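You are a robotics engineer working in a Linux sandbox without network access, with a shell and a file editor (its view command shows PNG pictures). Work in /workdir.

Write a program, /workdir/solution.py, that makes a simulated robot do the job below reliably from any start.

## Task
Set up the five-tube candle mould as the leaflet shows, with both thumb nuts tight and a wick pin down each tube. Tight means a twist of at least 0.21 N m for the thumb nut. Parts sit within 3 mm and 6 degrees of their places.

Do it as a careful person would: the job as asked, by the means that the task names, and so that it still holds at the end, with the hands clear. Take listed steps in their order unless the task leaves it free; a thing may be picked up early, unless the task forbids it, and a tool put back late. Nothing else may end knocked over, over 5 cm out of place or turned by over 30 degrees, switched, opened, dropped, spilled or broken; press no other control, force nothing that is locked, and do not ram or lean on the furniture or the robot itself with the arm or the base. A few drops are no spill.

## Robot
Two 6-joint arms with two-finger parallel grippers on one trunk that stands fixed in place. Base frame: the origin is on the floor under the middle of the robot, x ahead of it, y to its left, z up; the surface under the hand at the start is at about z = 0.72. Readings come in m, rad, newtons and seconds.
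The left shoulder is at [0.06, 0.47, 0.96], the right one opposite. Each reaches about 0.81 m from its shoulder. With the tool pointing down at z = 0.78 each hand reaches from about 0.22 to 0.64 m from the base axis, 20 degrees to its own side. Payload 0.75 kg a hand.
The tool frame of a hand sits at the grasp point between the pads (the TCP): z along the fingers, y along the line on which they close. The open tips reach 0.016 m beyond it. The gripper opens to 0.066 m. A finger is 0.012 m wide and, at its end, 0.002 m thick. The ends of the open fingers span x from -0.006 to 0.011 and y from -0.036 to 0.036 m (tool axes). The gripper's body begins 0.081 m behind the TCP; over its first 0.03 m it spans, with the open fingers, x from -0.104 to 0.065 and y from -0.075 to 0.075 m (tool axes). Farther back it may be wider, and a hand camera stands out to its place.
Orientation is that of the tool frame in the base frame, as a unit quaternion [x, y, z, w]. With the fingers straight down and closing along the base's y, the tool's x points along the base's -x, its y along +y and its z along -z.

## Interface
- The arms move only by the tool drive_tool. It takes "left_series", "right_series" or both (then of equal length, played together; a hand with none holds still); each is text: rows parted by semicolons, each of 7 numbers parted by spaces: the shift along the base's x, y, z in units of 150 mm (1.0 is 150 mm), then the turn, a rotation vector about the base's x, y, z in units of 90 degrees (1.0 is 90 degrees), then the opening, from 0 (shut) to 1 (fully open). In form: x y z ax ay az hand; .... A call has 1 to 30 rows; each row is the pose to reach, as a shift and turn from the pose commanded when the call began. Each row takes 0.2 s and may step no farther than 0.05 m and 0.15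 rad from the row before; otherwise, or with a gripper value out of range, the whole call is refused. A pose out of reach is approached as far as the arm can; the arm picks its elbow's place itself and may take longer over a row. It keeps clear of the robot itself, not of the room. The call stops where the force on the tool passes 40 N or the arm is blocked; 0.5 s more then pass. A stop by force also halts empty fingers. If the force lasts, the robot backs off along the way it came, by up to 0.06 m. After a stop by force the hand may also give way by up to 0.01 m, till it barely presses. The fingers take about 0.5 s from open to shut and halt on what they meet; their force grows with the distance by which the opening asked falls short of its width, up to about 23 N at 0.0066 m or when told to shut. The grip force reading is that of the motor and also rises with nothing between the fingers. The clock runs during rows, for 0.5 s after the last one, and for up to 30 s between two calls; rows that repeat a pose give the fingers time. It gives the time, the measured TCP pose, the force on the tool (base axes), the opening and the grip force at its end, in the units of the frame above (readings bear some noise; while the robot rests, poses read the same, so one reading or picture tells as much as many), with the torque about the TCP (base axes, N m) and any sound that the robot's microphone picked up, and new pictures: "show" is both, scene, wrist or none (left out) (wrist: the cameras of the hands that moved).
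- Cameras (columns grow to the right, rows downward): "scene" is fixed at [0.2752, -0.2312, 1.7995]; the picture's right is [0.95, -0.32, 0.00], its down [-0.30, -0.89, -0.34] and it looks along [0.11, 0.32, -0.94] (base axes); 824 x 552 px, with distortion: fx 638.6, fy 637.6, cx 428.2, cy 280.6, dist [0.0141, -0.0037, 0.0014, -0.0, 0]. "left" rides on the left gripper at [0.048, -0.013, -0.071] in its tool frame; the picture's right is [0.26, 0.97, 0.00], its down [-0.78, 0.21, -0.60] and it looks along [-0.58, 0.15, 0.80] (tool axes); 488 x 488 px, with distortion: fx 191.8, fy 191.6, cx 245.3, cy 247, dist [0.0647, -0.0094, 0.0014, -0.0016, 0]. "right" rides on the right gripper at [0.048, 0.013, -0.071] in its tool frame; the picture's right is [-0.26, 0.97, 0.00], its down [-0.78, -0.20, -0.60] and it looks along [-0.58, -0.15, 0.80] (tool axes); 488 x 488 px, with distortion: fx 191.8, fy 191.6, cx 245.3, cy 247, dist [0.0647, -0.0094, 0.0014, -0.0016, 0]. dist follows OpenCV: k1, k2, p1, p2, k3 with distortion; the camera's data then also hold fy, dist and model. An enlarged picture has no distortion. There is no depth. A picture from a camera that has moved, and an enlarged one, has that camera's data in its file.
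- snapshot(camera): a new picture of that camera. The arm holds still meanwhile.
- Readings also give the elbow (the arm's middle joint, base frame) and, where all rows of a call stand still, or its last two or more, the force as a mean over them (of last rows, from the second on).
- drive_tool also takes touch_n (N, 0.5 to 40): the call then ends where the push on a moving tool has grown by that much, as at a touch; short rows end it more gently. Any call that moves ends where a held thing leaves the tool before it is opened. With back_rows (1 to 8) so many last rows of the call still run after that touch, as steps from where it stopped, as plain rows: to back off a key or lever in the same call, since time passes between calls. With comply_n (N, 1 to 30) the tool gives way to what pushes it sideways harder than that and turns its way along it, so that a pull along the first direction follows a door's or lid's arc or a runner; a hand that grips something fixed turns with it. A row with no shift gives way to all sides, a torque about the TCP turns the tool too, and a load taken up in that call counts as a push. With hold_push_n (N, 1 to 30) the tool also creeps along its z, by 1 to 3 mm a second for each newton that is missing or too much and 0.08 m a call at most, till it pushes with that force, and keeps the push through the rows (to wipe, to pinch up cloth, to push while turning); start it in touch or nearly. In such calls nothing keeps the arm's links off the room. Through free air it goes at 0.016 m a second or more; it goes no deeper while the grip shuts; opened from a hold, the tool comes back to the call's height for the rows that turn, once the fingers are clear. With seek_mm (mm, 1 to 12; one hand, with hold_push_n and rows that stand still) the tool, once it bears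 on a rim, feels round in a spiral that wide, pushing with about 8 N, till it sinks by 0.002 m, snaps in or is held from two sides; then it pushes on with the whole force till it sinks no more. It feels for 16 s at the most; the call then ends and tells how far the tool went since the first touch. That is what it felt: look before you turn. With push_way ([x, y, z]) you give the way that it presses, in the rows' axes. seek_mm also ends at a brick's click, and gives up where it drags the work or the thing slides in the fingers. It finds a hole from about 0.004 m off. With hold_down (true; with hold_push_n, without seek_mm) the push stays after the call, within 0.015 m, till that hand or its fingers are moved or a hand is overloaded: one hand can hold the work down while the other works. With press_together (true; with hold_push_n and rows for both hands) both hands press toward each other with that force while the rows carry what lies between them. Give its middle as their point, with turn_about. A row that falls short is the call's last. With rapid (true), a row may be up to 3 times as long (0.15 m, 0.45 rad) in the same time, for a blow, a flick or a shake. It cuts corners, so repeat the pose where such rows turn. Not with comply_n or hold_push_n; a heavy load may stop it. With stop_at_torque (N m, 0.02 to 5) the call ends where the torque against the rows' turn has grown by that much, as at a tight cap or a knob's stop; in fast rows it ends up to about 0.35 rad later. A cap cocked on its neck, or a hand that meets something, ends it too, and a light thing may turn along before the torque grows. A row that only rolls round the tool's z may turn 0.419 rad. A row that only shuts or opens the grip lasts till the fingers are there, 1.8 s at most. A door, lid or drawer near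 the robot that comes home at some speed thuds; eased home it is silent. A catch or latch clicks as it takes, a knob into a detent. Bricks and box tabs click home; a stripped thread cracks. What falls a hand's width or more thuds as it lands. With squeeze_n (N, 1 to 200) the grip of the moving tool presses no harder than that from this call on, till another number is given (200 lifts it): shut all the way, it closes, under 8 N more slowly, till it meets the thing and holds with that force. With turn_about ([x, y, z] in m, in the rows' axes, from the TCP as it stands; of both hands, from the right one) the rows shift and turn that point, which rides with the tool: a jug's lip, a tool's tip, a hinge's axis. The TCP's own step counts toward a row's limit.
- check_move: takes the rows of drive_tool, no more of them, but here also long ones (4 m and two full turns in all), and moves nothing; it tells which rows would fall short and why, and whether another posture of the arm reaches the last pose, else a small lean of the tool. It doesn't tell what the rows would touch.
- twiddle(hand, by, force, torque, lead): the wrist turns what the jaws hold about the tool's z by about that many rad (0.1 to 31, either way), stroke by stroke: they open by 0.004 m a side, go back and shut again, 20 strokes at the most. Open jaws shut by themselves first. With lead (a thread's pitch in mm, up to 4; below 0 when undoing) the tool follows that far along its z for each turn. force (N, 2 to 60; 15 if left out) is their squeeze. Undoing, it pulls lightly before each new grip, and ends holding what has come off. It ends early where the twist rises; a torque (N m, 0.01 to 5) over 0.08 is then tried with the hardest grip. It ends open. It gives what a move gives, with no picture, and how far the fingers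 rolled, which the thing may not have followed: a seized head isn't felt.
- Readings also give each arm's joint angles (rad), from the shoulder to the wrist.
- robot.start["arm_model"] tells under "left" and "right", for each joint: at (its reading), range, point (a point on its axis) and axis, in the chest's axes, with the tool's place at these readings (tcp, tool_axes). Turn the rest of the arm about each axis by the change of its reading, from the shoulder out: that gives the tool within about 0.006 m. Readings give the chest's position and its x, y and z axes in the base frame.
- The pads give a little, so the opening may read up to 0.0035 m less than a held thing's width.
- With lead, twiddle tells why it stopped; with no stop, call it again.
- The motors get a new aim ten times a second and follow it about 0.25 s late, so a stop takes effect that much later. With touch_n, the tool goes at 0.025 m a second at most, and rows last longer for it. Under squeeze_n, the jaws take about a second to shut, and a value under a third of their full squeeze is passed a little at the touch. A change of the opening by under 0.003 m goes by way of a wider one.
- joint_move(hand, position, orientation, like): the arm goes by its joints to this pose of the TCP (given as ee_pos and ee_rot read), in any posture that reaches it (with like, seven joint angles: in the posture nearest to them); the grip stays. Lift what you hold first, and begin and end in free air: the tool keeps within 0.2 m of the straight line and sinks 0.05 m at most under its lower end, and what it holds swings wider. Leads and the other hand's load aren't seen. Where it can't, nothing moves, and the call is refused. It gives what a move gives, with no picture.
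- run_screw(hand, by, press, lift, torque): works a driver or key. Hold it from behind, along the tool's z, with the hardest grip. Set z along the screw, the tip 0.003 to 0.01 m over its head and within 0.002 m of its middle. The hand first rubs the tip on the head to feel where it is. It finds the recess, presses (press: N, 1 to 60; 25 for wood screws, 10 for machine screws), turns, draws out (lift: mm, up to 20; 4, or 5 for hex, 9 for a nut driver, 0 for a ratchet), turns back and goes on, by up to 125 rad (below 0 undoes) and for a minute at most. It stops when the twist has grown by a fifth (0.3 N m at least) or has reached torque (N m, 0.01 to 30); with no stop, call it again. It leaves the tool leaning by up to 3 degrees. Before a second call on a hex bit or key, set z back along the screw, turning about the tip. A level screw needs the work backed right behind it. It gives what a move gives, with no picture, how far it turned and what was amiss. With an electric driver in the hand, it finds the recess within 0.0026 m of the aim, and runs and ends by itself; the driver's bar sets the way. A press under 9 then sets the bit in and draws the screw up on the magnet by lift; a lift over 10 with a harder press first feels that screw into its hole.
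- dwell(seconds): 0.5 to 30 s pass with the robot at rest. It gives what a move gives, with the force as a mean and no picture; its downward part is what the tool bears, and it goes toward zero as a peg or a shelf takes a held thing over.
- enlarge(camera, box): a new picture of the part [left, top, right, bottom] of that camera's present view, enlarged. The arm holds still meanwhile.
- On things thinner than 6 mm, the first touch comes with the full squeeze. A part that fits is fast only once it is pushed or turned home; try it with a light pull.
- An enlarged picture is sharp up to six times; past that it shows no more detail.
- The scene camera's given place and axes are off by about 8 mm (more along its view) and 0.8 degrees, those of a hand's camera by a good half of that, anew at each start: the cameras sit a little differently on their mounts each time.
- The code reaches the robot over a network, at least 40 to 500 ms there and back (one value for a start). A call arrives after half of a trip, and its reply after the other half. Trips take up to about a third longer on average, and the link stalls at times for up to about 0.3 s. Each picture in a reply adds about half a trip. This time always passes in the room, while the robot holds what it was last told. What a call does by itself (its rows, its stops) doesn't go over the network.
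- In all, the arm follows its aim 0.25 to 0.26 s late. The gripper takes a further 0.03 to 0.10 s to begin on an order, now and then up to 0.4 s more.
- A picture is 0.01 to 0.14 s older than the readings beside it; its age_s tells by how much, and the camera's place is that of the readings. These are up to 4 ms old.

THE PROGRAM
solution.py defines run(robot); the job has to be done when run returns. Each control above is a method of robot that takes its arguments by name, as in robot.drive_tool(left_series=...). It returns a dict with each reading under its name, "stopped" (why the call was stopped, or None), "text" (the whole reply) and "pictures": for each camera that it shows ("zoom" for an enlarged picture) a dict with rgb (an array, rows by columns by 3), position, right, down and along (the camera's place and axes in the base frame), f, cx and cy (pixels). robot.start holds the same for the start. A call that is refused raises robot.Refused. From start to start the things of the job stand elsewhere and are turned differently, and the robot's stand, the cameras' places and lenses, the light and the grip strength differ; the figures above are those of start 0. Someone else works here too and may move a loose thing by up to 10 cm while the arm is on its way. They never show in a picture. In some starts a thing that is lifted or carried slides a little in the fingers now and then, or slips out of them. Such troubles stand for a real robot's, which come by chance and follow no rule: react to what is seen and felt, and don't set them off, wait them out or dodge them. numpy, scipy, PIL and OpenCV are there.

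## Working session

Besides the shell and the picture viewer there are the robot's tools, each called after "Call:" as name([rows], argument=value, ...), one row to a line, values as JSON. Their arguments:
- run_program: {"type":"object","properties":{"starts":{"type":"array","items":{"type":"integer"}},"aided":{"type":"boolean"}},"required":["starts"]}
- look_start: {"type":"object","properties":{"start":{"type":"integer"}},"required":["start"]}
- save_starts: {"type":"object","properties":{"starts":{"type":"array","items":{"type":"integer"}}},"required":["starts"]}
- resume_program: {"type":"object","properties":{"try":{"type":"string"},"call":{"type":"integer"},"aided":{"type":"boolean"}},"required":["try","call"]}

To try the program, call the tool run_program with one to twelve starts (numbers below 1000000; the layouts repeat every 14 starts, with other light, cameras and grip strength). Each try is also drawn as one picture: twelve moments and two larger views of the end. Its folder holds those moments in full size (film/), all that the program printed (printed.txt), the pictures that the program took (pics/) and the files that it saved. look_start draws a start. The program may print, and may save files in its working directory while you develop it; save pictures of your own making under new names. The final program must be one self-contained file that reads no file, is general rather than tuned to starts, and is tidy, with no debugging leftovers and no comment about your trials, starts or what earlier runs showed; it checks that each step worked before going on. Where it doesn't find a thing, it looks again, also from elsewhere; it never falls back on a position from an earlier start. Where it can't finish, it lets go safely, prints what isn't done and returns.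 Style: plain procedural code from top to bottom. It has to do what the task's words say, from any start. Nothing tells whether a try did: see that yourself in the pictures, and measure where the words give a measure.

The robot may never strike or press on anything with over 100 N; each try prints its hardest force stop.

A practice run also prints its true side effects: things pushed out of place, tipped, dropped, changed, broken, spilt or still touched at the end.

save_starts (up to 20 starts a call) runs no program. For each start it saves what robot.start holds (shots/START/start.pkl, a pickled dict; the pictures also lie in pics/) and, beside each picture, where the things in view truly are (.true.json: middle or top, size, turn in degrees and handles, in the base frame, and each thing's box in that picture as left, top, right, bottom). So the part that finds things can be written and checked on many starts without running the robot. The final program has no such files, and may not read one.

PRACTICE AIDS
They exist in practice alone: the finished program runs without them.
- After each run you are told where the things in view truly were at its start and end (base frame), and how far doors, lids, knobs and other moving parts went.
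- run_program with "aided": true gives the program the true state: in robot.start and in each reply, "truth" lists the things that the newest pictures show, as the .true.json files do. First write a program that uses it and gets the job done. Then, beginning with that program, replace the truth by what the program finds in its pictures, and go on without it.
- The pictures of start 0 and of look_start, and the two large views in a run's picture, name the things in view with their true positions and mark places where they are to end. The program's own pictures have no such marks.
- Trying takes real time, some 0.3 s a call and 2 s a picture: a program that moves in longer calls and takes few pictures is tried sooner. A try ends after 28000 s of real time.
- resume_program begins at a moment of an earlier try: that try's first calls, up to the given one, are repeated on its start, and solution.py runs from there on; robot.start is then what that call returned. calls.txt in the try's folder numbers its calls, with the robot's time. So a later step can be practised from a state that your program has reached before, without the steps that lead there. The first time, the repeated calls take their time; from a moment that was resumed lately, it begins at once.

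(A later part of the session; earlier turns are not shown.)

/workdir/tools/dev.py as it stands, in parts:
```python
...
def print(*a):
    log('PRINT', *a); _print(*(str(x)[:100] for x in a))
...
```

Call:
run_program(starts=[136,137,138,139,140,141,142,143,144,145,150,151], aided=false)

```text
start 136: the program ran to its end; ended at 2121 s after 1126 calls; force stops 0; side effects: none; picture: runs/042_start136/film.png
truly, at the start (base frame, m): mould base middle [0.387, 0.06, 0.794], turned -104.0 degrees; tip seal middle [0.248, 0.239, 0.735], turned -176.0 degrees; mould tube middle [0.475, 0.472, 0.76], turned -102.0 degrees; wick pin middle [0.517, -0.122, 0.785], turned -96.0 degrees; tip seal middle [0.395, 0.283, 0.735], turned -102.0 degrees; mould tube middle [0.603, 0.484, 0.76], turned 137.0 degrees; wick pin middle [0.512, -0.172, 0.785], turned -96.0 degrees; tip seal middle [0.455, 0.247, 0.735], turned 67.0 degrees; mould tube middle [0.74, 0.332, 0.76], turned -45.0 degrees; wick pin middle [0.507, -0.222, 0.785], turned -96.0 degrees; tip seal middle [0.401, 0.409, 0.735], turned -165.0 degrees; mould tube middle [0.542, 0.349, 0.764], turned 67.0 degrees; wick pin middle [0.564, -0.152, 0.785], turned -96.0 degrees; tip seal middle [0.739, 0.265, 0.735], turned -89.0 degrees; mould tube middle [0.331, 0.351, 0.76], turned 41.0 degrees; wick pin middle [0.559, -0.202, 0.785], turned -96.0 degrees
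truly, at the end (base frame, m): mould base middle [0.386, 0.058, 0.794], turned -104.0 degrees; tip seal middle [0.366, -0.019, 0.745], turned -60.0 degrees; wick pin middle [0.406, 0.135, 0.81], turned -9.0 degrees; tip seal middle [0.396, 0.097, 0.745], turned -127.0 degrees; wick pin middle [0.376, 0.02, 0.81], turned -49.0 degrees; tip seal middle [0.376, 0.019, 0.745], turned 84.0 degrees; mould tube middle [0.366, -0.019, 0.788], turned -139.0 degrees; wick pin middle [0.386, 0.058, 0.81], turned -79.0 degrees; tip seal middle [0.406, 0.136, 0.745], turned 79.0 degrees; mould tube middle [0.386, 0.058, 0.788], turned -18.0 degrees; wick pin middle [0.397, 0.097, 0.81], turned -51.0 degrees; tip seal middle [0.386, 0.058, 0.745], turned -83.0 degrees; mould tube middle [0.376, 0.019, 0.788], turned 7.0 degrees; wick pin middle [0.367, -0.02, 0.81], turned -49.0 degrees; pouring trough middle [0.387, 0.058, 0.834], turned -104.0 degrees; pin guide middle [0.386, 0.058, 0.844], turned 76.0 degrees
The mould is set up.

start 137: the program ran to its end; ended at 2133 s after 1166 calls; force stops 0; side effects: none; picture: runs/042_start137/film.png
truly, at the start (base frame, m): mould base middle [0.438, -0.04, 0.794], turned -90.0 degrees; tip seal middle [0.543, 0.091, 0.735], turned -77.0 degrees; mould tube middle [0.463, 0.189, 0.76], turned 35.0 degrees; wick pin middle [0.439, -0.287, 0.785], turned -82.0 degrees; tip seal middle [0.62, 0.352, 0.735], turned 9.0 degrees; mould tube middle [0.311, 0.206, 0.76], turned 31.0 degrees; wick pin middle [0.447, -0.337, 0.785], turned -82.0 degrees; tip seal middle [0.373, 0.179, 0.735], turned 158.0 degrees; mould tube middle [0.36, 0.287, 0.76], turned -132.0 degrees; wick pin middle [0.454, -0.386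, 0.785], turned -82.0 degrees; tip seal middle [0.629, 0.05, 0.735], turned 102.0 degrees; mould tube middle [0.448, 0.273, 0.76], turned -92.0 degrees; wick pin middle [0.493, -0.305, 0.785], turned -82.0 degrees; tip seal middle [0.68, 0.244, 0.735], turned 16.0 degrees; mould tube middle [0.549, 0.021, 0.76], turned -161.0 degrees; wick pin middle [0.5, -0.354, 0.785], turned -82.0 degrees
truly, at the end (base frame, m): mould base middle [0.441, -0.037, 0.794], turned -89.0 degrees; tip seal middle [0.442, -0.077, 0.745], turned -66.0 degrees; mould tube middle [0.443, -0.077, 0.788], turned 104.0 degrees; wick pin middle [0.443, -0.117, 0.81], turned -61.0 degrees; tip seal middle [0.44, 0.042, 0.745], turned 98.0 degrees; mould tube middle [0.442, -0.037, 0.788], turned -118.0 degrees; wick pin middle [0.443, -0.077, 0.81], turned -60.0 degrees; tip seal middle [0.442, -0.037, 0.745], turned 25.0 degrees; mould tube middle [0.441, 0.042, 0.788], turned -3.0 degrees; wick pin middle [0.442, -0.037, 0.81], turned -52.0 degrees; tip seal middle [0.442, -0.117, 0.745], turned 96.0 degrees; mould tube middle [0.442, 0.002, 0.788], turned 48.0 degrees; wick pin middle [0.441, 0.043, 0.81], turned -19.0 degrees; tip seal middle [0.441, 0.003, 0.745], turned 37.0 degrees; mould tube middle [0.443, -0.117, 0.788], turned -123.0 degrees; wick pin middle [0.441, 0.003, 0.81], turned -11.0 degrees
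Setback: the pin has left the fingers
The mould is set up.

start 138: the program ran to its end; ended at 1947 s after 1244 calls; force stops 0; side effects: none; picture: runs/042_start138/film.png
truly, at the start (base frame, m): mould base middle [0.46, 0.059, 0.794], turned -91.0 degrees; tip seal middle [0.439, 0.496, 0.735], turned 3.0 degrees; mould tube middle [0.27, 0.109, 0.76], turned -166.0 degrees; wick pin middle [0.517, -0.19, 0.785], turned -66.0 degrees; tip seal middle [0.338, 0.138, 0.735], turned -5.0 degrees; mould tube middle [0.441, 0.344, 0.76], turned -107.0 degrees; wick pin middle [0.538, -0.235, 0.785], turned -66.0 degrees; tip seal middle [0.345, 0.213, 0.735], turned -52.0 degrees; mould tube middle [0.296, -0.011, 0.76], turned -3.0 degrees; wick pin middle [0.558, -0.281, 0.785], turned -66.0 degrees; tip seal middle [0.544, 0.5, 0.735], turned 165.0 degrees; mould tube middle [0.357, 0.374, 0.76], turned 97.0 degrees; wick pin middle [0.573, -0.192, 0.785], turned -66.0 degrees; tip seal middle [0.439, 0.416, 0.735], turned -99.0 degrees; mould tube middle [0.289, 0.057, 0.76], turned -62.0 degrees; wick pin middle [0.593, -0.238, 0.785], turned -66.0 degrees
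truly, at the end (base frame, m): mould base middle [0.46, 0.054, 0.794], turned -92.0 degrees; tip seal middle [0.462, 0.094, 0.745], turned -34.0 degrees; mould tube middle [0.46, 0.054, 0.788], turned -168.0 degrees; wick pin middle [0.463, 0.133, 0.81], turned -71.0 degrees; tip seal middle [0.457, -0.026, 0.745], turned 138.0 degrees; mould tube middle [0.462, 0.094, 0.788], turned -129.0 degrees; wick pin middle [0.457, -0.026, 0.81], turned -39.0 degrees; tip seal middle [0.459, 0.014, 0.745], turned -91.0 degrees; mould tube middle [0.457, -0.027, 0.788], turned 9.0 degrees; wick pin middle [0.458, 0.013, 0.81], turned -14.0 degrees; tip seal middle [0.463, 0.134, 0.745], turned 103.0 degrees; mould tube middle [0.463, 0.133, 0.788], turned 44.0 degrees; wick pin middle [0.46, 0.054, 0.81], turned -42.0 degrees; tip seal middle [0.46, 0.054, 0.745], turned -131.0 degrees; mould tube middle [0.459, 0.014, 0.788], turned -95.0 degrees; wick pin middle [0.461, 0.094, 0.81], turned -98.0 degrees
Setback: the seal is not where it was
The mould is set up.

start 139: the program ran to its end; ended at 2982 s after 1256 calls; force stops 0; side effects: none; picture: runs/042_start139/film.png
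truly, at the start (base frame, m): mould base middle [0.44, 0.106, 0.794], turned -97.0 degrees; tip seal middle [0.661, 0.43, 0.735], turned -25.0 degrees; mould tube middle [0.268, 0.359, 0.76], turned -126.0 degrees; wick pin middle [0.531, -0.133, 0.785], turned -72.0 degrees; tip seal middle [0.352, 0.26, 0.735], turned 103.0 degrees; mould tube middle [0.297, 0.265, 0.76], turned 147.0 degrees; wick pin middle [0.547, -0.181, 0.785], turned -72.0 degrees; tip seal middle [0.291, 0.072, 0.735], turned 123.0 degrees; mould tube middle [0.482, 0.413, 0.76], turned 100.0 degrees; wick pin middle [0.562, -0.229, 0.785], turned -72.0 degrees; tip seal middle [0.239, 0.31, 0.735], turned 78.0 degrees; mould tube middle [0.434, 0.353, 0.76], turned 175.0 degrees; wick pin middle [0.587, -0.142, 0.785], turned -72.0 degrees; tip seal middle [0.455, 0.523, 0.735], turned 161.0 degrees; mould tube middle [0.74, 0.46, 0.76], turned -75.0 degrees; wick pin middle [0.602, -0.19, 0.785], turned -72.0 degrees
truly, at the end (base frame, m): mould base middle [0.441, 0.105, 0.794], turned -97.0 degrees; tip seal middle [0.446, 0.145, 0.745], turned -1.0 degrees; mould tube middle [0.442, 0.105, 0.788], turned -15.0 degrees; wick pin middle [0.531, -0.133, 0.785], turned -72.0 degrees; tip seal middle [0.437, 0.065, 0.745], turned 47.0 degrees; mould tube middle [0.433, 0.026, 0.788], turned -88.0 degrees; tip seal middle [0.432, 0.026, 0.745], turned -76.0 degrees; mould tube middle [0.447, 0.145, 0.788], turned 72.0 degrees; tip seal middle [0.442, 0.105, 0.745], turned -7.0 degrees; mould tube middle [0.437, 0.065, 0.788], turned 148.0 degrees; wick pin middle [0.587, -0.142, 0.785], turned -72.0 degrees; tip seal middle [0.451, 0.185, 0.745], turned 75.0 degrees; mould tube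 middle [0.451, 0.185, 0.788], turned -172.0 degrees; wick pin middle [0.602, -0.19, 0.785], turned -72.0 degrees; pouring trough middle [0.442, 0.105, 0.834], turned -97.0 degrees; pin guide middle [0.441, 0.105, 0.844], turned -97.0 degrees
Setback: the fingers have missed the bar
Setback: the fingers have missed the bar
Setback: the fingers have missed the bar
Setback: the nut is not where it was
Setback: no hand gets at the nut
Setback: the nut is not where it was
Setback: the nut is not where it was
Setback: the nut is not where it was
Setback: the nut is not where it was
Setback: the nut is not where it was
Setback: no hand gets at the nut
Setback: the nut is not where it was
Setback: the nut is not where it was
Setback: the nut is not where it was
Setback: the nut is not where it was
Setback: the nut is not where it was
Not done; still to be fitted: nut, pin, pin, pin, pin, pin

start 140: the program ran to its end; ended at 1551 s after 757 calls; force stops 0; side effects: none; picture: runs/042_start140/film.png
truly, at the start (base frame, m): mould base middle [0.51, 0.097, 0.794], turned -89.0 degrees; tip seal middle [0.51, 0.387, 0.735], turned 94.0 degrees; mould tube middle [0.714, 0.343, 0.76], turned -38.0 degrees; wick pin middle [0.524, -0.13, 0.785], turned -73.0 degrees; tip seal middle [0.25, 0.338, 0.735], turned 48.0 degrees; mould tube middle [0.699, 0.148, 0.76], turned 11.0 degrees; wick pin middle [0.539, -0.178, 0.785], turned -73.0 degrees; tip seal middle [0.521, 0.505, 0.735], turned -43.0 degrees; mould tube middle [0.383, 0.104, 0.76], turned 86.0 degrees; wick pin middle [0.554, -0.226, 0.785], turned -73.0 degrees; tip seal middle [0.696, 0.512, 0.735], turned 121.0 degrees; mould tube middle [0.421, 0.162, 0.76], turned -114.0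 degrees; wick pin middle [0.579, -0.139, 0.785], turned -73.0 degrees; tip seal middle [0.315, 0.288, 0.735], turned -57.0 degrees; mould tube middle [0.392, 0.255, 0.76], turned 150.0 degrees; wick pin middle [0.594, -0.187, 0.785], turned -73.0 degrees
truly, at the end (base frame, m): mould base middle [0.511, 0.097, 0.794], turned -89.0 degrees; tip seal middle [0.511, 0.097, 0.745], turned 53.0 degrees; mould tube middle [0.51, 0.176, 0.788], turned -117.0 degrees; wick pin middle [0.524, -0.13, 0.785], turned -73.0 degrees; mould tube middle [0.512, 0.056, 0.788], turned -119.0 degrees; wick pin middle [0.539, -0.178, 0.785], turned -73.0 degrees; tip seal middle [0.51, 0.137, 0.745], turned -84.0 degrees; mould tube middle [0.513, 0.017, 0.788], turned 67.0 degrees; wick pin middle [0.554, -0.226, 0.785], turned -73.0 degrees; tip seal middle [0.51, 0.176, 0.745], turned -177.0 degrees; mould tube middle [0.511, 0.097, 0.788], turned -144.0 degrees; wick pin middle [0.579, -0.139, 0.785], turned -73.0 degrees; tip seal middle [0.513, 0.017, 0.745], turned 152.0 degrees; mould tube middle [0.51, 0.137, 0.788], turned 140.0 degrees; wick pin middle [0.594, -0.187, 0.785], turned -73.0 degrees; pouring trough middle [0.511, 0.096, 0.834], turned -89.0 degrees
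Setback: the left arm is held back
Setback: no hand can bring the bar to its place
Setback: no hand can bring the bar to its place
Setback: no hand can bring the bar to its place
Setback: no hand can bring the bar to its place
Setback: no hand can bring the bar to its place
Setback: no hand can bring the bar to its place
Setback: no hand can bring the bar to its place
Setback: no hand can bring the bar to its place
Setback: no hand can bring the bar to its place
Setback: no hand can bring the bar to its place
Setback: no hand can bring the bar to its place
Setback: no hand can bring the bar to its place
Not done; still to be fitted: bar, nut, nut, pin, pin, pin, pin, pin

start 141: the program ran to its end; ended at 2187 s after 1141 calls; force stops 0; side effects: none; picture: runs/042_start141/film.png
truly, at the start (base frame, m): mould base middle [0.341, 0.014, 0.794], turned -98.0 degrees; tip seal middle [0.43, 0.258, 0.735], turned -178.0 degrees; mould tube middle [0.392, 0.485, 0.76], turned -25.0 degrees; wick pin middle [0.442, -0.114, 0.785], turned -79.0 degrees; tip seal middle [0.464, 0.339, 0.735], turned 92.0 degrees; mould tube middle [0.467, 0.075, 0.76], turned -100.0 degrees; wick pin middle [0.452, -0.164, 0.785], turned -79.0 degrees; tip seal middle [0.666, 0.382, 0.735], turned -15.0 degrees; mould tube middle [0.285, 0.288, 0.76], turned 0.0 degrees; wick pin middle [0.461, -0.213, 0.785], turned -79.0 degrees; tip seal middle [0.246, 0.15, 0.735], turned 163.0 degrees; mould tube middle [0.498, 0.475, 0.76], turned 56.0 degrees; wick pin middle [0.496, -0.13, 0.785], turned -79.0 degrees; tip seal middle [0.459, 0.198, 0.735], turned -1.0 degrees; mould tube middle [0.366, 0.374, 0.76], turned 149.0 degrees; wick pin middle [0.505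, -0.179, 0.785], turned -79.0 degrees
truly, at the end (base frame, m): mould base middle [0.341, 0.012, 0.794], turned -98.0 degrees; tip seal middle [0.341, 0.012, 0.745], turned 148.0 degrees; mould tube middle [0.352, 0.091, 0.788], turned -113.0 degrees; wick pin middle [0.341, 0.012, 0.81], turned -79.0 degrees; tip seal middle [0.347, 0.051, 0.745], turned 56.0 degrees; mould tube middle [0.328, -0.067, 0.788], turned -148.0 degrees; wick pin middle [0.347, 0.052, 0.81], turned -82.0 degrees; tip seal middle [0.353, 0.091, 0.745], turned 48.0 degrees; mould tube middle [0.334, -0.028, 0.788], turned -112.0 degrees; wick pin middle [0.335, -0.028, 0.81], turned -65.0 degrees; tip seal middle [0.329, -0.067, 0.745], turned -52.0 degrees; mould tube middle [0.347, 0.051, 0.788], turned -23.0 degrees; wick pin middle [0.353, 0.09, 0.81], turned -69.0 degrees; tip seal middle [0.335, -0.028, 0.745], turned -20.0 degrees; mould tube middle [0.341, 0.011, 0.788], turned 109.0 degrees; wick pin middle [0.329, -0.067, 0.81], turned -175.0 degrees
The mould is set up.

start 142: the program ran to its end; ended at 1910 s after 1203 calls; force stops 0; side effects: none; picture: runs/042_start142/film.png
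truly, at the start (base frame, m): mould base middle [0.278, 0.247, 0.794], turned -65.0 degrees; tip seal middle [0.295, 0.446, 0.735], turned 103.0 degrees; mould tube middle [0.239, 0.44, 0.76], turned 149.0 degrees; wick pin middle [0.548, -0.108, 0.785], turned -103.0 degrees; tip seal middle [0.457, 0.431, 0.735], turned -123.0 degrees; mould tube middle [0.421, 0.177, 0.76], turned 15.0 degrees; wick pin middle [0.537, -0.157, 0.785], turned -103.0 degrees; tip seal middle [0.367, 0.006, 0.735], turned -11.0 degrees; mould tube middle [0.721, 0.376, 0.76], turned 177.0 degrees; wick pin middle [0.526, -0.206, 0.785], turned -103.0 degrees; tip seal middle [0.626, 0.15, 0.735], turned -8.0 degrees; mould tube middle [0.425, 0.367, 0.76], turned 27.0 degrees; wick pin middle [0.591, -0.144, 0.785], turned -103.0 degrees; tip seal middle [0.488, 0.525, 0.735], turned -126.0 degrees; mould tube middle [0.41, 0.307, 0.76], turned 13.0 degrees; wick pin middle [0.58, -0.193, 0.785], turned -103.0 degrees
truly, at the end (base frame, m): mould base middle [0.275, 0.241, 0.794], turned -63.0 degrees; tip seal middle [0.258, 0.277, 0.745], turned 79.0 degrees; mould tube middle [0.24, 0.313, 0.788], turned 127.0 degrees; wick pin middle [0.24, 0.312, 0.81], turned 32.0 degrees; tip seal middle [0.276, 0.242, 0.745], turned -156.0 degrees; mould tube middle [0.312, 0.169, 0.788], turned 1.0 degrees; wick pin middle [0.276, 0.241, 0.81], turned -66.0 degrees; tip seal middle [0.312, 0.17, 0.745], turned -65.0 degrees; mould tube middle [0.257, 0.277, 0.788], turned -48.0 degrees; wick pin middle [0.312, 0.17, 0.81], turned -126.0 degrees; tip seal middle [0.294, 0.206, 0.745], turned -69.0 degrees; mould tube middle [0.276, 0.241, 0.788], turned 2.0 degrees; wick pin middle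 [0.258, 0.277, 0.81], turned -44.0 degrees; tip seal middle [0.24, 0.313, 0.745], turned -178.0 degrees; mould tube middle [0.294, 0.206, 0.788], turned -1.0 degrees; wick pin middle [0.294, 0.205, 0.81], turned -115.0 degrees
Setback: the tube does not go in
The mould is set up.

start 143: the program ran to its end; ended at 1833 s after 1194 calls; force stops 0; side effects: none; picture: runs/042_start143/film.png
truly, at the start (base frame, m): mould base middle [0.438, -0.042, 0.794], turned -92.0 degrees; tip seal middle [0.472, 0.287, 0.735], turned -177.0 degrees; mould tube middle [0.297, 0.032, 0.76], turned -34.0 degrees; wick pin middle [0.496, -0.253, 0.785], turned -59.0 degrees; tip seal middle [0.24, 0.032, 0.735], turned -28.0 degrees; mould tube middle [0.448, 0.212, 0.76], turned 138.0 degrees; wick pin middle [0.522, -0.296, 0.785], turned -59.0 degrees; tip seal middle [0.258, 0.117, 0.735], turned 75.0 degrees; mould tube middle [0.685, 0.277, 0.76], turned -177.0 degrees; wick pin middle [0.548, -0.339, 0.785], turned -59.0 degrees; tip seal middle [0.652, 0.36, 0.735], turned 20.0 degrees; mould tube middle [0.538, 0.217, 0.764], turned -37.0 degrees; wick pin middle [0.552, -0.249, 0.785], turned -59.0 degrees; tip seal middle [0.395, 0.331, 0.735], turned 113.0 degrees; mould tube middle [0.465, 0.359, 0.76], turned 135.0 degrees; wick pin middle [0.578, -0.292, 0.785], turned -59.0 degrees
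truly, at the end (base frame, m): mould base middle [0.439, -0.041, 0.794], turned -92.0 degrees; tip seal middle [0.439, -0.041, 0.745], turned -60.0 degrees; mould tube middle [0.437, -0.121, 0.788], turned -25.0 degrees; wick pin middle [0.437, -0.12, 0.81], turned -42.0 degrees; tip seal middle [0.437, -0.121, 0.745], turned 112.0 degrees; mould tube middle [0.438, -0.081, 0.788], turned -171.0 degrees; wick pin middle [0.441, -0.001, 0.81], turned -31.0 degrees; tip seal middle [0.438, -0.081, 0.745], turned -178.0 degrees; mould tube middle [0.441, -0.001, 0.788], turned 130.0 degrees; wick pin middle [0.438, -0.08, 0.81], turned -33.0 degrees; tip seal middle [0.442, 0.039, 0.745], turned 28.0 degrees; mould tube middle [0.44, -0.042, 0.788], turned -65.0 degrees; wick pin middle [0.44, -0.041, 0.81], turned -42.0 degrees; tip seal middle [0.441, -0.001, 0.745], turned 43.0 degrees; mould tube middle [0.442, 0.039, 0.788], turned 80.0 degrees; wick pin middle [0.443, 0.039, 0.81], turned -31.0 degrees
The mould is set up.

start 144: the program ran to its end; ended at 2180 s after 1195 calls; force stops 0; side effects: none; picture: runs/042_start144/film.png
truly, at the start (base frame, m): mould base middle [0.342, 0.101, 0.794], turned 120.0 degrees; tip seal middle [0.679, 0.368, 0.735], turned 83.0 degrees; mould tube middle [0.375, 0.284, 0.76], turned -39.0 degrees; wick pin middle [0.468, -0.195, 0.785], turned -75.0 degrees; tip seal middle [0.429, 0.451, 0.735], turned 73.0 degrees; mould tube middle [0.482, 0.241, 0.76], turned -53.0 degrees; wick pin middle [0.481, -0.243, 0.785], turned -75.0 degrees; tip seal middle [0.362, 0.356, 0.735], turned -170.0 degrees; mould tube middle [0.534, 0.426, 0.76], turned -101.0 degrees; wick pin middle [0.495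, -0.291, 0.785], turned -75.0 degrees; tip seal middle [0.285, 0.385, 0.735], turned 118.0 degrees; mould tube middle [0.447, 0.321, 0.76], turned 92.0 degrees; wick pin middle [0.523, -0.206, 0.785], turned -75.0 degrees; tip seal middle [0.414, 0.393, 0.735], turned 56.0 degrees; mould tube middle [0.473, 0.39, 0.76], turned -159.0 degrees; wick pin middle [0.536, -0.254, 0.785], turned -75.0 degrees
truly, at the end (base frame, m): mould base middle [0.348, 0.104, 0.794], turned 122.0 degrees; tip seal middle [0.369, 0.07, 0.745], turned 65.0 degrees; mould tube middle [0.369, 0.07, 0.788], turned -60.0 degrees; wick pin middle [0.391, 0.037, 0.81], turned -71.0 degrees; tip seal middle [0.306, 0.173, 0.745], turned -7.0 degrees; mould tube middle [0.39, 0.037, 0.788], turned -67.0 degrees; wick pin middle [0.348, 0.104, 0.81], turned -39.0 degrees; tip seal middle [0.391, 0.037, 0.745], turned -56.0 degrees; mould tube middle [0.306, 0.173, 0.788], turned -152.0 degrees; wick pin middle [0.369, 0.071, 0.81], turned -57.0 degrees; tip seal middle [0.348, 0.104, 0.745], turned 88.0 degrees; mould tube middle [0.348, 0.105, 0.788], turned 61.0 degrees; wick pin middle [0.307, 0.173, 0.81], turned -135.0 degrees; tip seal middle [0.328, 0.138, 0.745], turned 32.0 degrees; mould tube middle [0.328, 0.138, 0.788], turned 163.0 degrees; wick pin middle [0.328, 0.139, 0.81], turned -73.0 degrees
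Setback: the bar is not where it was
Setback: the mould is not where it was
The mould is set up.

start 145: the program ran to its end; ended at 1250 s after 609 calls; force stops 0; side effects: none; picture: runs/042_start145/film.png
truly, at the start (base frame, m): mould base middle [0.335, -0.095, 0.794], turned -69.0 degrees; tip seal middle [0.43, 0.35, 0.735], turned -95.0 degrees; mould tube middle [0.494, 0.143, 0.76], turned 75.0 degrees; wick pin middle [0.512, -0.127, 0.785], turned -90.0 degrees; tip seal middle [0.409, 0.114, 0.735], turned -33.0 degrees; mould tube middle [0.453, 0.207, 0.76], turned 156.0 degrees; wick pin middle [0.512, -0.177, 0.785], turned -90.0 degrees; tip seal middle [0.614, 0.48, 0.735], turned 118.0 degrees; mould tube middle [0.474, 0.027, 0.76], turned -13.0 degrees; wick pin middle [0.512, -0.227, 0.785], turned -90.0 degrees; tip seal middle [0.477, 0.082, 0.735], turned 144.0 degrees; mould tube middle [0.398, 0.521, 0.76], turned 117.0 degrees; wick pin middle [0.562, -0.152, 0.785], turned -90.0 degrees; tip seal middle [0.461, 0.468, 0.735], turned -132.0 degrees; mould tube middle [0.523, 0.293, 0.76], turned 158.0 degrees; wick pin middle [0.562, -0.202, 0.785], turned -90.0 degrees
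truly, at the end (base frame, m): mould base middle [0.335, -0.096, 0.794], turned -69.0 degrees; tip seal middle [0.335, -0.096, 0.745], turned -107.0 degrees; mould tube middle [0.349, -0.134, 0.788], turned 67.0 degrees; wick pin middle [0.512, -0.127, 0.785], turned -90.0 degrees; tip seal middle [0.349, -0.133, 0.745], turned -137.0 degrees; mould tube middle [0.335, -0.096, 0.788], turned 137.0 degrees; wick pin middle [0.512, -0.177, 0.785], turned -90.0 degrees; tip seal middle [0.306, -0.021, 0.745], turned 41.0 degrees; mould tube middle [0.364, -0.17, 0.788], turned -82.0 degrees; wick pin middle [0.512, -0.227, 0.785], turned -90.0 degrees; tip seal middle [0.364, -0.17, 0.745], turned 15.0 degrees; mould tube middle [0.306, -0.021, 0.788], turned 47.0 degrees; wick pin middle [0.562, -0.152, 0.785], turned -90.0 degrees; tip seal middle [0.32, -0.058, 0.745], turned 9.0 degrees; mould tube middle [0.32, -0.058, 0.788], turned 120.0 degrees; wick pin middle [0.562, -0.202, 0.785], turned -90.0 degrees
Setback: the trough is not where it was
Setback: no hand can bring the trough to its place
Setback: no hand can bring the trough to its place
Setback: no hand can bring the trough to its place
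Setback: no hand can bring the trough to its place
Setback: no hand can bring the trough to its place
Setback: no hand can bring the trough to its place
Setback: no hand can bring the trough to its place
Setback: no hand can bring the trough to its place
Setback: no hand can bring the trough to its place
Setback: no hand can bring the trough to its place
Setback: no hand can bring the trough to its place
Not done; still to be fitted: trough, bar, nut, nut, pin, pin, pin, pin, pin

start 150: the program ran to its end; ended at 2261 s after 1450 calls; force stops 0; side effects: none; picture: runs/042_start150/film.png
truly, at the start (base frame, m): mould base middle [0.387, 0.06, 0.794], turned -104.0 degrees; tip seal middle [0.248, 0.239, 0.735], turned -176.0 degrees; wick pin middle [0.517, -0.122, 0.785], turned -96.0 degrees; tip seal middle [0.395, 0.283, 0.735], turned -102.0 degrees; mould tube middle [0.603, 0.484, 0.76], turned 137.0 degrees; wick pin middle [0.512, -0.172, 0.785], turned -96.0 degrees; tip seal middle [0.455, 0.247, 0.735], turned 67.0 degrees; mould tube middle [0.74, 0.332, 0.76], turned -45.0 degrees; wick pin middle [0.507, -0.222, 0.785], turned -96.0 degrees; tip seal middle [0.401, 0.409, 0.735], turned -165.0 degrees; mould tube middle [0.542, 0.349, 0.764], turned 67.0 degrees; wick pin middle [0.564, -0.152, 0.785], turned -96.0 degrees; tip seal middle [0.739, 0.265, 0.735], turned -89.0 degrees; mould tube middle [0.331, 0.351, 0.76], turned 41.0 degrees; wick pin middle [0.559, -0.202, 0.785], turned -96.0 degrees; pouring trough middle [0.508, 0.051, 0.731], turned -88.0 degrees
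truly, at the end (base frame, m): mould base middle [0.386, 0.061, 0.794], turned -105.0 degrees; tip seal middle [0.366, -0.016, 0.745], turned -61.0 degrees; mould tube middle [0.396, 0.099, 0.788], turned -148.0 degrees; wick pin middle [0.366, -0.016, 0.81], turned -152.0 degrees; tip seal middle [0.386, 0.061, 0.745], turned -100.0 degrees; mould tube middle [0.406, 0.139, 0.788], turned 41.0 degrees; wick pin middle [0.376, 0.022, 0.81], turned -49.0 degrees; tip seal middle [0.376, 0.022, 0.745], turned 6.0 degrees; mould tube middle [0.366, -0.016, 0.788], turned -143.0 degrees; wick pin middle [0.386, 0.061, 0.81], turned -79.0 degrees; tip seal middle [0.407, 0.139, 0.745], turned 148.0 degrees; mould tube middle [0.386, 0.061, 0.788], turned 11.0 degrees; wick pin middle [0.407, 0.138, 0.81], turned -113.0 degrees; tip seal middle [0.396, 0.099, 0.745], turned 84.0 degrees; mould tube middle [0.377, 0.023, 0.788], turned 0.0 degrees; wick pin middle [0.396, 0.1, 0.81], turned -70.0 degrees
Setback: the seal is not where it was
Setback: the tube does not go in
Setback: the trough does not go in
Setback: the nut has left the fingers
The mould is set up.

start 151: the program ran to its end; ended at 1942 s after 1179 calls; force stops 0; side effects: none; picture: runs/042_start151/film.png
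truly, at the start (base frame, m): mould base middle [0.438, -0.04, 0.794], turned -90.0 degrees; tip seal middle [0.543, 0.091, 0.735], turned -77.0 degrees; mould tube middle [0.463, 0.189, 0.76], turned 35.0 degrees; wick pin middle [0.439, -0.287, 0.785], turned -82.0 degrees; tip seal middle [0.62, 0.352, 0.735], turned 9.0 degrees; mould tube middle [0.311, 0.206, 0.76], turned 31.0 degrees; wick pin middle [0.446, -0.337, 0.785], turned -82.0 degrees; tip seal middle [0.373, 0.179, 0.735], turned 158.0 degrees; mould tube middle [0.36, 0.287, 0.76], turned -132.0 degrees; wick pin middle [0.454, -0.386, 0.785], turned -82.0 degrees; tip seal middle [0.629, 0.05, 0.735], turned 102.0 degrees; mould tube middle [0.448, 0.273, 0.76], turned -92.0 degrees; wick pin middle [0.492, -0.305, 0.785], turned -82.0 degrees; tip seal middle [0.68, 0.243, 0.735], turned 16.0 degrees; mould tube middle [0.549, 0.02, 0.76], turned -161.0 degrees; wick pin middle [0.499, -0.354, 0.785], turned -82.0 degrees
truly, at the end (base frame, m): mould base middle [0.441, -0.044, 0.794], turned -91.0 degrees; tip seal middle [0.441, -0.085, 0.745], turned -60.0 degrees; mould tube middle [0.441, -0.084, 0.788], turned 83.0 degrees; wick pin middle [0.441, -0.084, 0.81], turned -73.0 degrees; tip seal middle [0.443, 0.036, 0.745], turned 49.0 degrees; mould tube middle [0.442, -0.045, 0.788], turned -80.0 degrees; wick pin middle [0.442, -0.004, 0.81], turned -52.0 degrees; tip seal middle [0.442, -0.044, 0.745], turned 20.0 degrees; mould tube middle [0.443, 0.036, 0.788], turned 174.0 degrees; wick pin middle [0.441, -0.044, 0.81], turned -54.0 degrees; tip seal middle [0.441, -0.125, 0.745], turned 87.0 degrees; mould tube middle [0.442, -0.004, 0.788], turned 45.0 degrees; wick pin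 middle [0.442, 0.036, 0.81], turned -64.0 degrees; tip seal middle [0.442, -0.004, 0.745], turned 34.0 degrees; mould tube middle [0.441, -0.125, 0.788], turned -142.0 degrees; wick pin middle [0.44, -0.124, 0.81], turned -45.0 degrees
Setback: the seal is not where it was
The mould is set up.
```

```bash
cd /workdir && nproc && python3 - <<'E'
import cv2, numpy as np, glob
for s in (139,140,145):
    print(s, sorted(glob.glob('runs/042_start%d/film/*'%s))[-3:], len(glob.glob('runs/042_start%d/pics/*.png'%s)))
E
sed -n 1316,1400p solution.py; sed -n 1973,2001p solution.py; sed -n 2100,2188p solution.py; ls tools src
```

```text
2
139 ['runs/042_start139/film/09_2504s.png', 'runs/042_start139/film/10_2738s.png', 'runs/042_start139/film/11_2982s.png'] 447
140 ['runs/042_start140/film/09_1198s.png', 'runs/042_start140/film/10_1370s.png', 'runs/042_start140/film/11_1551s.png'] 296
145 ['runs/042_start145/film/09_1061s.png', 'runs/042_start145/film/10_1139s.png', 'runs/042_start145/film/11_1250s.png'] 238
def slot_pose(kind, slot):
    return base_pose() @ shift(slot, 0, PARTS[kind]["seat"])


def grasps(kind, centre=0):
    """Tool poses in the part's frame that take it, and how awkward each is. A pin's tip has to stay in view."""
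    if COUNT[kind] == 1:
        rolls = range(-32, 33, 8) if kind == "bar" else range(-12, 13, 4)
        ways = [(x, 0, tilt, roll) for x in range(-80, 81, 20) for tilt in range(-42, 43, 7) for roll in rolls]
    else:
        tilts = range(-48, 7, 3) if kind == "pin" else range(-56, 57, 4)
        ways = [(0, higher, tilt, 0) for tilt in tilts for higher in ((0, 9) if kind in ("seal", "tube") else (0,))]
    x, higher, tilt, roll = np.array(ways, float).T
    height = PARTS[kind]["hold"] + higher + np.abs(tilt) / 30 + np.abs(roll) / 4 * (kind == "trough")
    poses = shift(x, 0, height) @ turn("x", roll * DEG) @ turn("y", tilt * DEG) @ DOWN @ shift(*-PAD)
    off_centre = (np.abs(x) - abs(centre)) / (18 if kind == "bar" else 12)
    return poses, off_centre ** 2 + higher + (tilt / 20) ** 2 + np.abs(roll) / 4


def spins(kind):
    return turn("z", np.arange(0, 360, 180 if COUNT[kind] == 1 else 10) * DEG)


def clearance(hand, tool, gap, things):
    """The gap between the hand or forearm at each tool pose and the things on the table."""
    pieces = hand_pieces(gap)
    solids, corners = [hull(piece) for piece in pieces], np.vstack(pieces)
    points = np.vstack([points_of(t["kind"], t["pose"]) for t in things])
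    points = points[np.unique(points // 3, axis=0, return_index=True)[1]]
    points = points[points[:, 2] > WORLD["table"] + 5]
    tall = points[points[:, 2] > WORLD["table"] + 100]
    elbows, wrists, _ = links(hand, inverse(hand, tool))
    gaps = []
    for T, elbow, wrist in zip(tool, elbows[:, :3, 3], wrists[:, :3, 3]):
        local = apply(inv(T), points)
        local = local[(np.abs(local - [-19, 0, -92]) < [105, 95, 128]).all(1)]
        gap = min((local @ s[:, :3].T + s[:, 3]).max(1).min(initial=20) for s in solids)
        along = np.clip((tall - wrist) @ (elbow - wrist) / norm(elbow - wrist) ** 2, 0, 1)
        forearm = norm(tall - wrist - np.outer(along, elbow - wrist), axis=1).min() - 45
        body = apply(T, corners[corners[:, 2] < -65]) - [0, 0, WORLD["table"]]
        leaflet = (max(LEAFLET_X, T[0, 3] + 20) + 0.7 * body[:, 2] - body[:, 0]).min()
        stand = (apply(T, corners)[:, ::2] - STAND_EDGE).max(1).min()
        gaps.append(min(gap, forearm, leaflet, stand, (body[:, 2].min() - 12) / 3))
    return np.array(gaps)


def pose_costs(hand, tool, kind, grasp, room, things, spare=1.0):
    """How bad each tool pose is for reach and clearance; infinite where it leaves less than spare mm.

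    After repeated setbacks the costs are stirred, so that another way gets tried.
    """
    gap = PARTS[kind]["width"] + room
    high = raised(tool, gap, () if grasp is None else points_of(kind, inv(grasp)))
    q, q_high = inverse(hand, tool), inverse(hand, shift(z=10) @ high)
    reach = np.minimum(joint_room(hand, q), joint_room(hand, q_high))
    usable = (reach > 0.03 * spare) & (np.abs(q - q_high).max(1) < 1.5) & (lowest(tool, gap) > spare)
    costs = np.full(len(tool), np.inf)
    if usable.any():
        free = clearance(hand, tool[usable], gap, things)
        if np.abs(tool[:, 2, 1]).max() > 0.1:
            free = np.minimum(free, clearance(hand, (shift(*22 * way_out(tool).T) @ tool)[usable], gap, things))
        cramped = np.maximum(9 - free, 0) ** 2 / 6 + 8 * np.maximum(0.25 - reach[usable], 0)
        stretched = 6 * np.maximum(1 - q[usable, 2], 0) + 0.1 * np.abs(q[usable][:, [3, 5]]).sum(1)
        costs[usable] = np.where(free > spare, cramped + stretched, np.inf)
    return costs + max(WORLD["setbacks"] - 1, 0) * WORLD["random"].uniform(0, 2, len(costs))


def plan(kind, source, target, things, centre=0):
    """The best way for one hand to carry a part, held near a centre along it, from one pose to another among these things."""
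    best = {"cost": np.inf}
    poses, awkward = grasps(kind, centre)
    for i in np.argsort(awkward):
        for hand in HANDS:
            if awkward[i] < best["cost"]:
                take, leave = source @ spins(kind) @ poses[i], target @ spins(kind) @ poses[i]
                if (joint_room(hand, inverse(hand, leave)) > 0).any():
                    taking = pose_costs(hand, take, kind, poses[i], TAKE_ROOM, things)
                    taking[(inv(source) @ take)[:, 0, 3] * centre < -400] = np.inf
                    if awkward[i] + taking.min() < best["cost"]:
                        leaving = pose_costs(hand, shift(z=3) @ leave, kind, poses[i], LEAVE_ROOM, things)
                        cost = awkward[i] + taking.min() + leaving.min()
                        if cost < best["cost"]:
                            best = {"cost": cost, "hand": hand, "take": take[taking.argmin()]}
    return best

def look_alikes(thing):
    """Poses, leaning or lying on something, in which a fallen part would look the same from where it was found."""
    kind, pose = thing["kind"], thing["pose"]
    head = apply(pose, PARTS[kind]["hold"] * UP)
    ray = thing["eye"] - head
    axis = np.cross(ray, bed_of(thing)[:3, 0])
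    poses = [shift(*head + ray * lift / ray[2]) @ to_pose(np.r_[0, 0, 0, axis / norm(axis) * pitch * DEG]) @ shift(*-head) @ pose
             for lift in (0, 22, 45) for pitch in (0, -14, 14, -28, 28, -42, 42)]
    return [pose] + [T for T in poses[1:] if -12 < points_of(kind, T)[:, 2].min() - WORLD["table"] < 50]


def locate(thing):
    """Measure a fallen part from two more sides."""
    kind, poses, middle = thing["kind"], look_alikes(thing), middle_of(thing["kind"], thing["pose"])
    hand, across = nearest_hand(shift(*middle)), bed_of(thing)[:3, 1]
    doubts, scores = [rest_doubt(thing, 5, 3, 7)] * len(poses), np.ones(len(poses))
    for side in (-70, 70):
        hover(hand, middle + side * across)
        pic = look_at(hand, [points_of(kind, T) for T in poses], 20)
        for i, pose in enumerate(poses):
            found = fit([pic], SHAPES[kind], pose, doubts[i], besides(thing))
            poses[i], doubts[i] = found["pose"], inv(inv(doubts[i]) + found["info"] / 4) + spread(1, 1, 1, 0.3, 0.3, 0.3)
            scores[i] = min(scores[i], found["score"] * (found["count"] > 24) - 0.06 * (i > 0))
    if scores.max() < least_score(thing) - 0.08:
        forget(thing)
        raise Trouble("the %s is not where it was" % kind)
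    thing["pose"] = poses[scores.argmax()]


def has_entered(thing, slot):
    """Whether a part is on its way into its seat; of a long one, one end is enough."""
    kind, ends = thing["kind"], lead_ends(thing["kind"])
    off = inv(aim_for(kind, slot)) @ thing["pose"]
    return lean_of(off) < (30 if COUNT[kind] == 1 else 8) * DEG and any(
        norm(end[:2] - ends[:, :2], axis=1).min() < 4 and -12 < end[2] < PARTS[kind]["depth"] - 2 for end in apply(off, ends))


def leave_at_halt(thing, way):
    if way["slot"] is None:
        return set_down(way["hand"], way["spot"])
    next_slot = open_slots(thing["kind"])[-1]
    set_in(way["hand"], way["slot"])
    if way["slot"] != next_slot:
        thing["slot"] = None


def move_to_halt(thing, way):
    take(way["hand"], thing, way["take"])
    leave_at_halt(thing, way)


def stand_up(thing):
    """Set a fallen part upright again; the passing is planned anew once it is known how it lies in the fingers."""
    locate(thing)
    way = plan_pass(thing, fallen_grasps(thing))
    if way["cost"] == np.inf:
        forget(thing)
    else:
        take(way["giver"], thing, thing["pose"] @ way["given"])
        way = plan_pass(thing, [(way["giver"], inv(thing["in_hand"]), 0)])
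    if way["cost"] == np.inf:
        raise Trouble("the hands can't stand the fallen %s up" % thing["kind"])
    pass_over(thing, way)
    leave_at_halt(thing, way)


def make_room(thing):
    """Deal with a part that no hand can bring to its place."""
    look_closer(thing["pose"][:3, 3])
    blocking = in_the_way(thing)
    for other in blocking:
        if other["kind"] != "pin":
            halt = plan_halt(other, slot_pose(other["kind"], open_slots(other["kind"])[-1]))
            if halt["cost"] < np.inf:
                return move_to_halt(other, halt)
    if thing["kind"] == "nut" and plan("nut", thing["pose"], thing["pose"], besides(thing))["cost"] == np.inf:
        return drag_out(thing)
    raise Trouble("no hand can bring the %s to its place" % thing["kind"])


def fit_one(kind):
    """Bring one more part of this kind into the mould, or at least nearer to it."""
    things = sorted((t for t in loose(kind) if not t["rest"]), key=lambda t: -t["pose"][1, 3])
    things = [t for t in things if on_mould(kind, t["pose"])] or things
    if not things:
        raise Trouble("no %s is in sight" % kind)
    slots = open_slots(kind)[::-1]
    for slot in slots:
        if kind not in ("seal", "pin") and has_entered(things[0], slot):
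            return screw_down(things[0], slot) if kind == "nut" else push_home(things[0], slot)
    pairs = [(t, slots[0]) for t in things] if kind == "pin" else zip(things, slots)
    ways = [(plan(kind, t["pose"], slot_pose(kind, slot), besides(t)), t, slot) for t, slot in pairs]
    for way, thing, slot in sorted(ways, key=lambda w: w[0]["cost"]):
        if way["cost"] > (25 if kind == "pin" else 10):
            halt = plan_halt(thing, slot_pose(kind, slot))
            if halt["cost"] + 3 < way["cost"]:
                return move_to_halt(thing, halt)
        if way["cost"] < np.inf:
            take(way["hand"], thing, way["take"])
            return set_in(way["hand"], slot)
    make_room(things[0])


def lay_ready():
    """Move the trough, the bar and the nuts clear while the hands can still get at them past the mould."""
    later = [{"kind": "tube", "pose": slot_pose("tube", slot)} for slot in SOCKETS]
    for thing in loose("trough") + loose("bar") + loose("nut"):
        kind = thing["kind"]
        target = thing["pose"] if kind == "nut" else slot_pose(kind, 0)
        cost = plan(kind, thing["pose"], target, besides(thing) + later)["cost"]
        if cost > (25 if kind == "nut" else 10):
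            halt = plan_halt(thing, slot_pose(kind, open_slots(kind)[0]), later)
            if halt["cost"] < cost:
                move_to_halt(thing, halt)
        if kind != "nut":
            later.append({"kind": kind, "pose": target})


src:
10_core.py
20_shapes.py
30_fit.py
40_robot.py
45_move.py
50_find.py
60_calibrate.py
70_plan.py
80_handle.py
90_run.py

tools:
dev.py
dims.py
dims2.py
ed.py
g1.py
g2.py
g3.py
g4.py
g5.py
hand0.py
lag.py
lag2.py
lg.sh
mk_mos.py
mont.py
near.py
nut.sh
off.py
pins.py
rect.py
refit.py
slides.py
sm.sh
strokes.py
strokes2.py
strokes3.py
t_bar.py
t_cal.py
t_ch.py
t_f26.py
t_park.py
t_pass.py
t_pin.py
t_plan.py
t_slide.py
t_sq.py
t_stock.py
t_swivel.py
top.py
why.py
wig.py
wind.py
```

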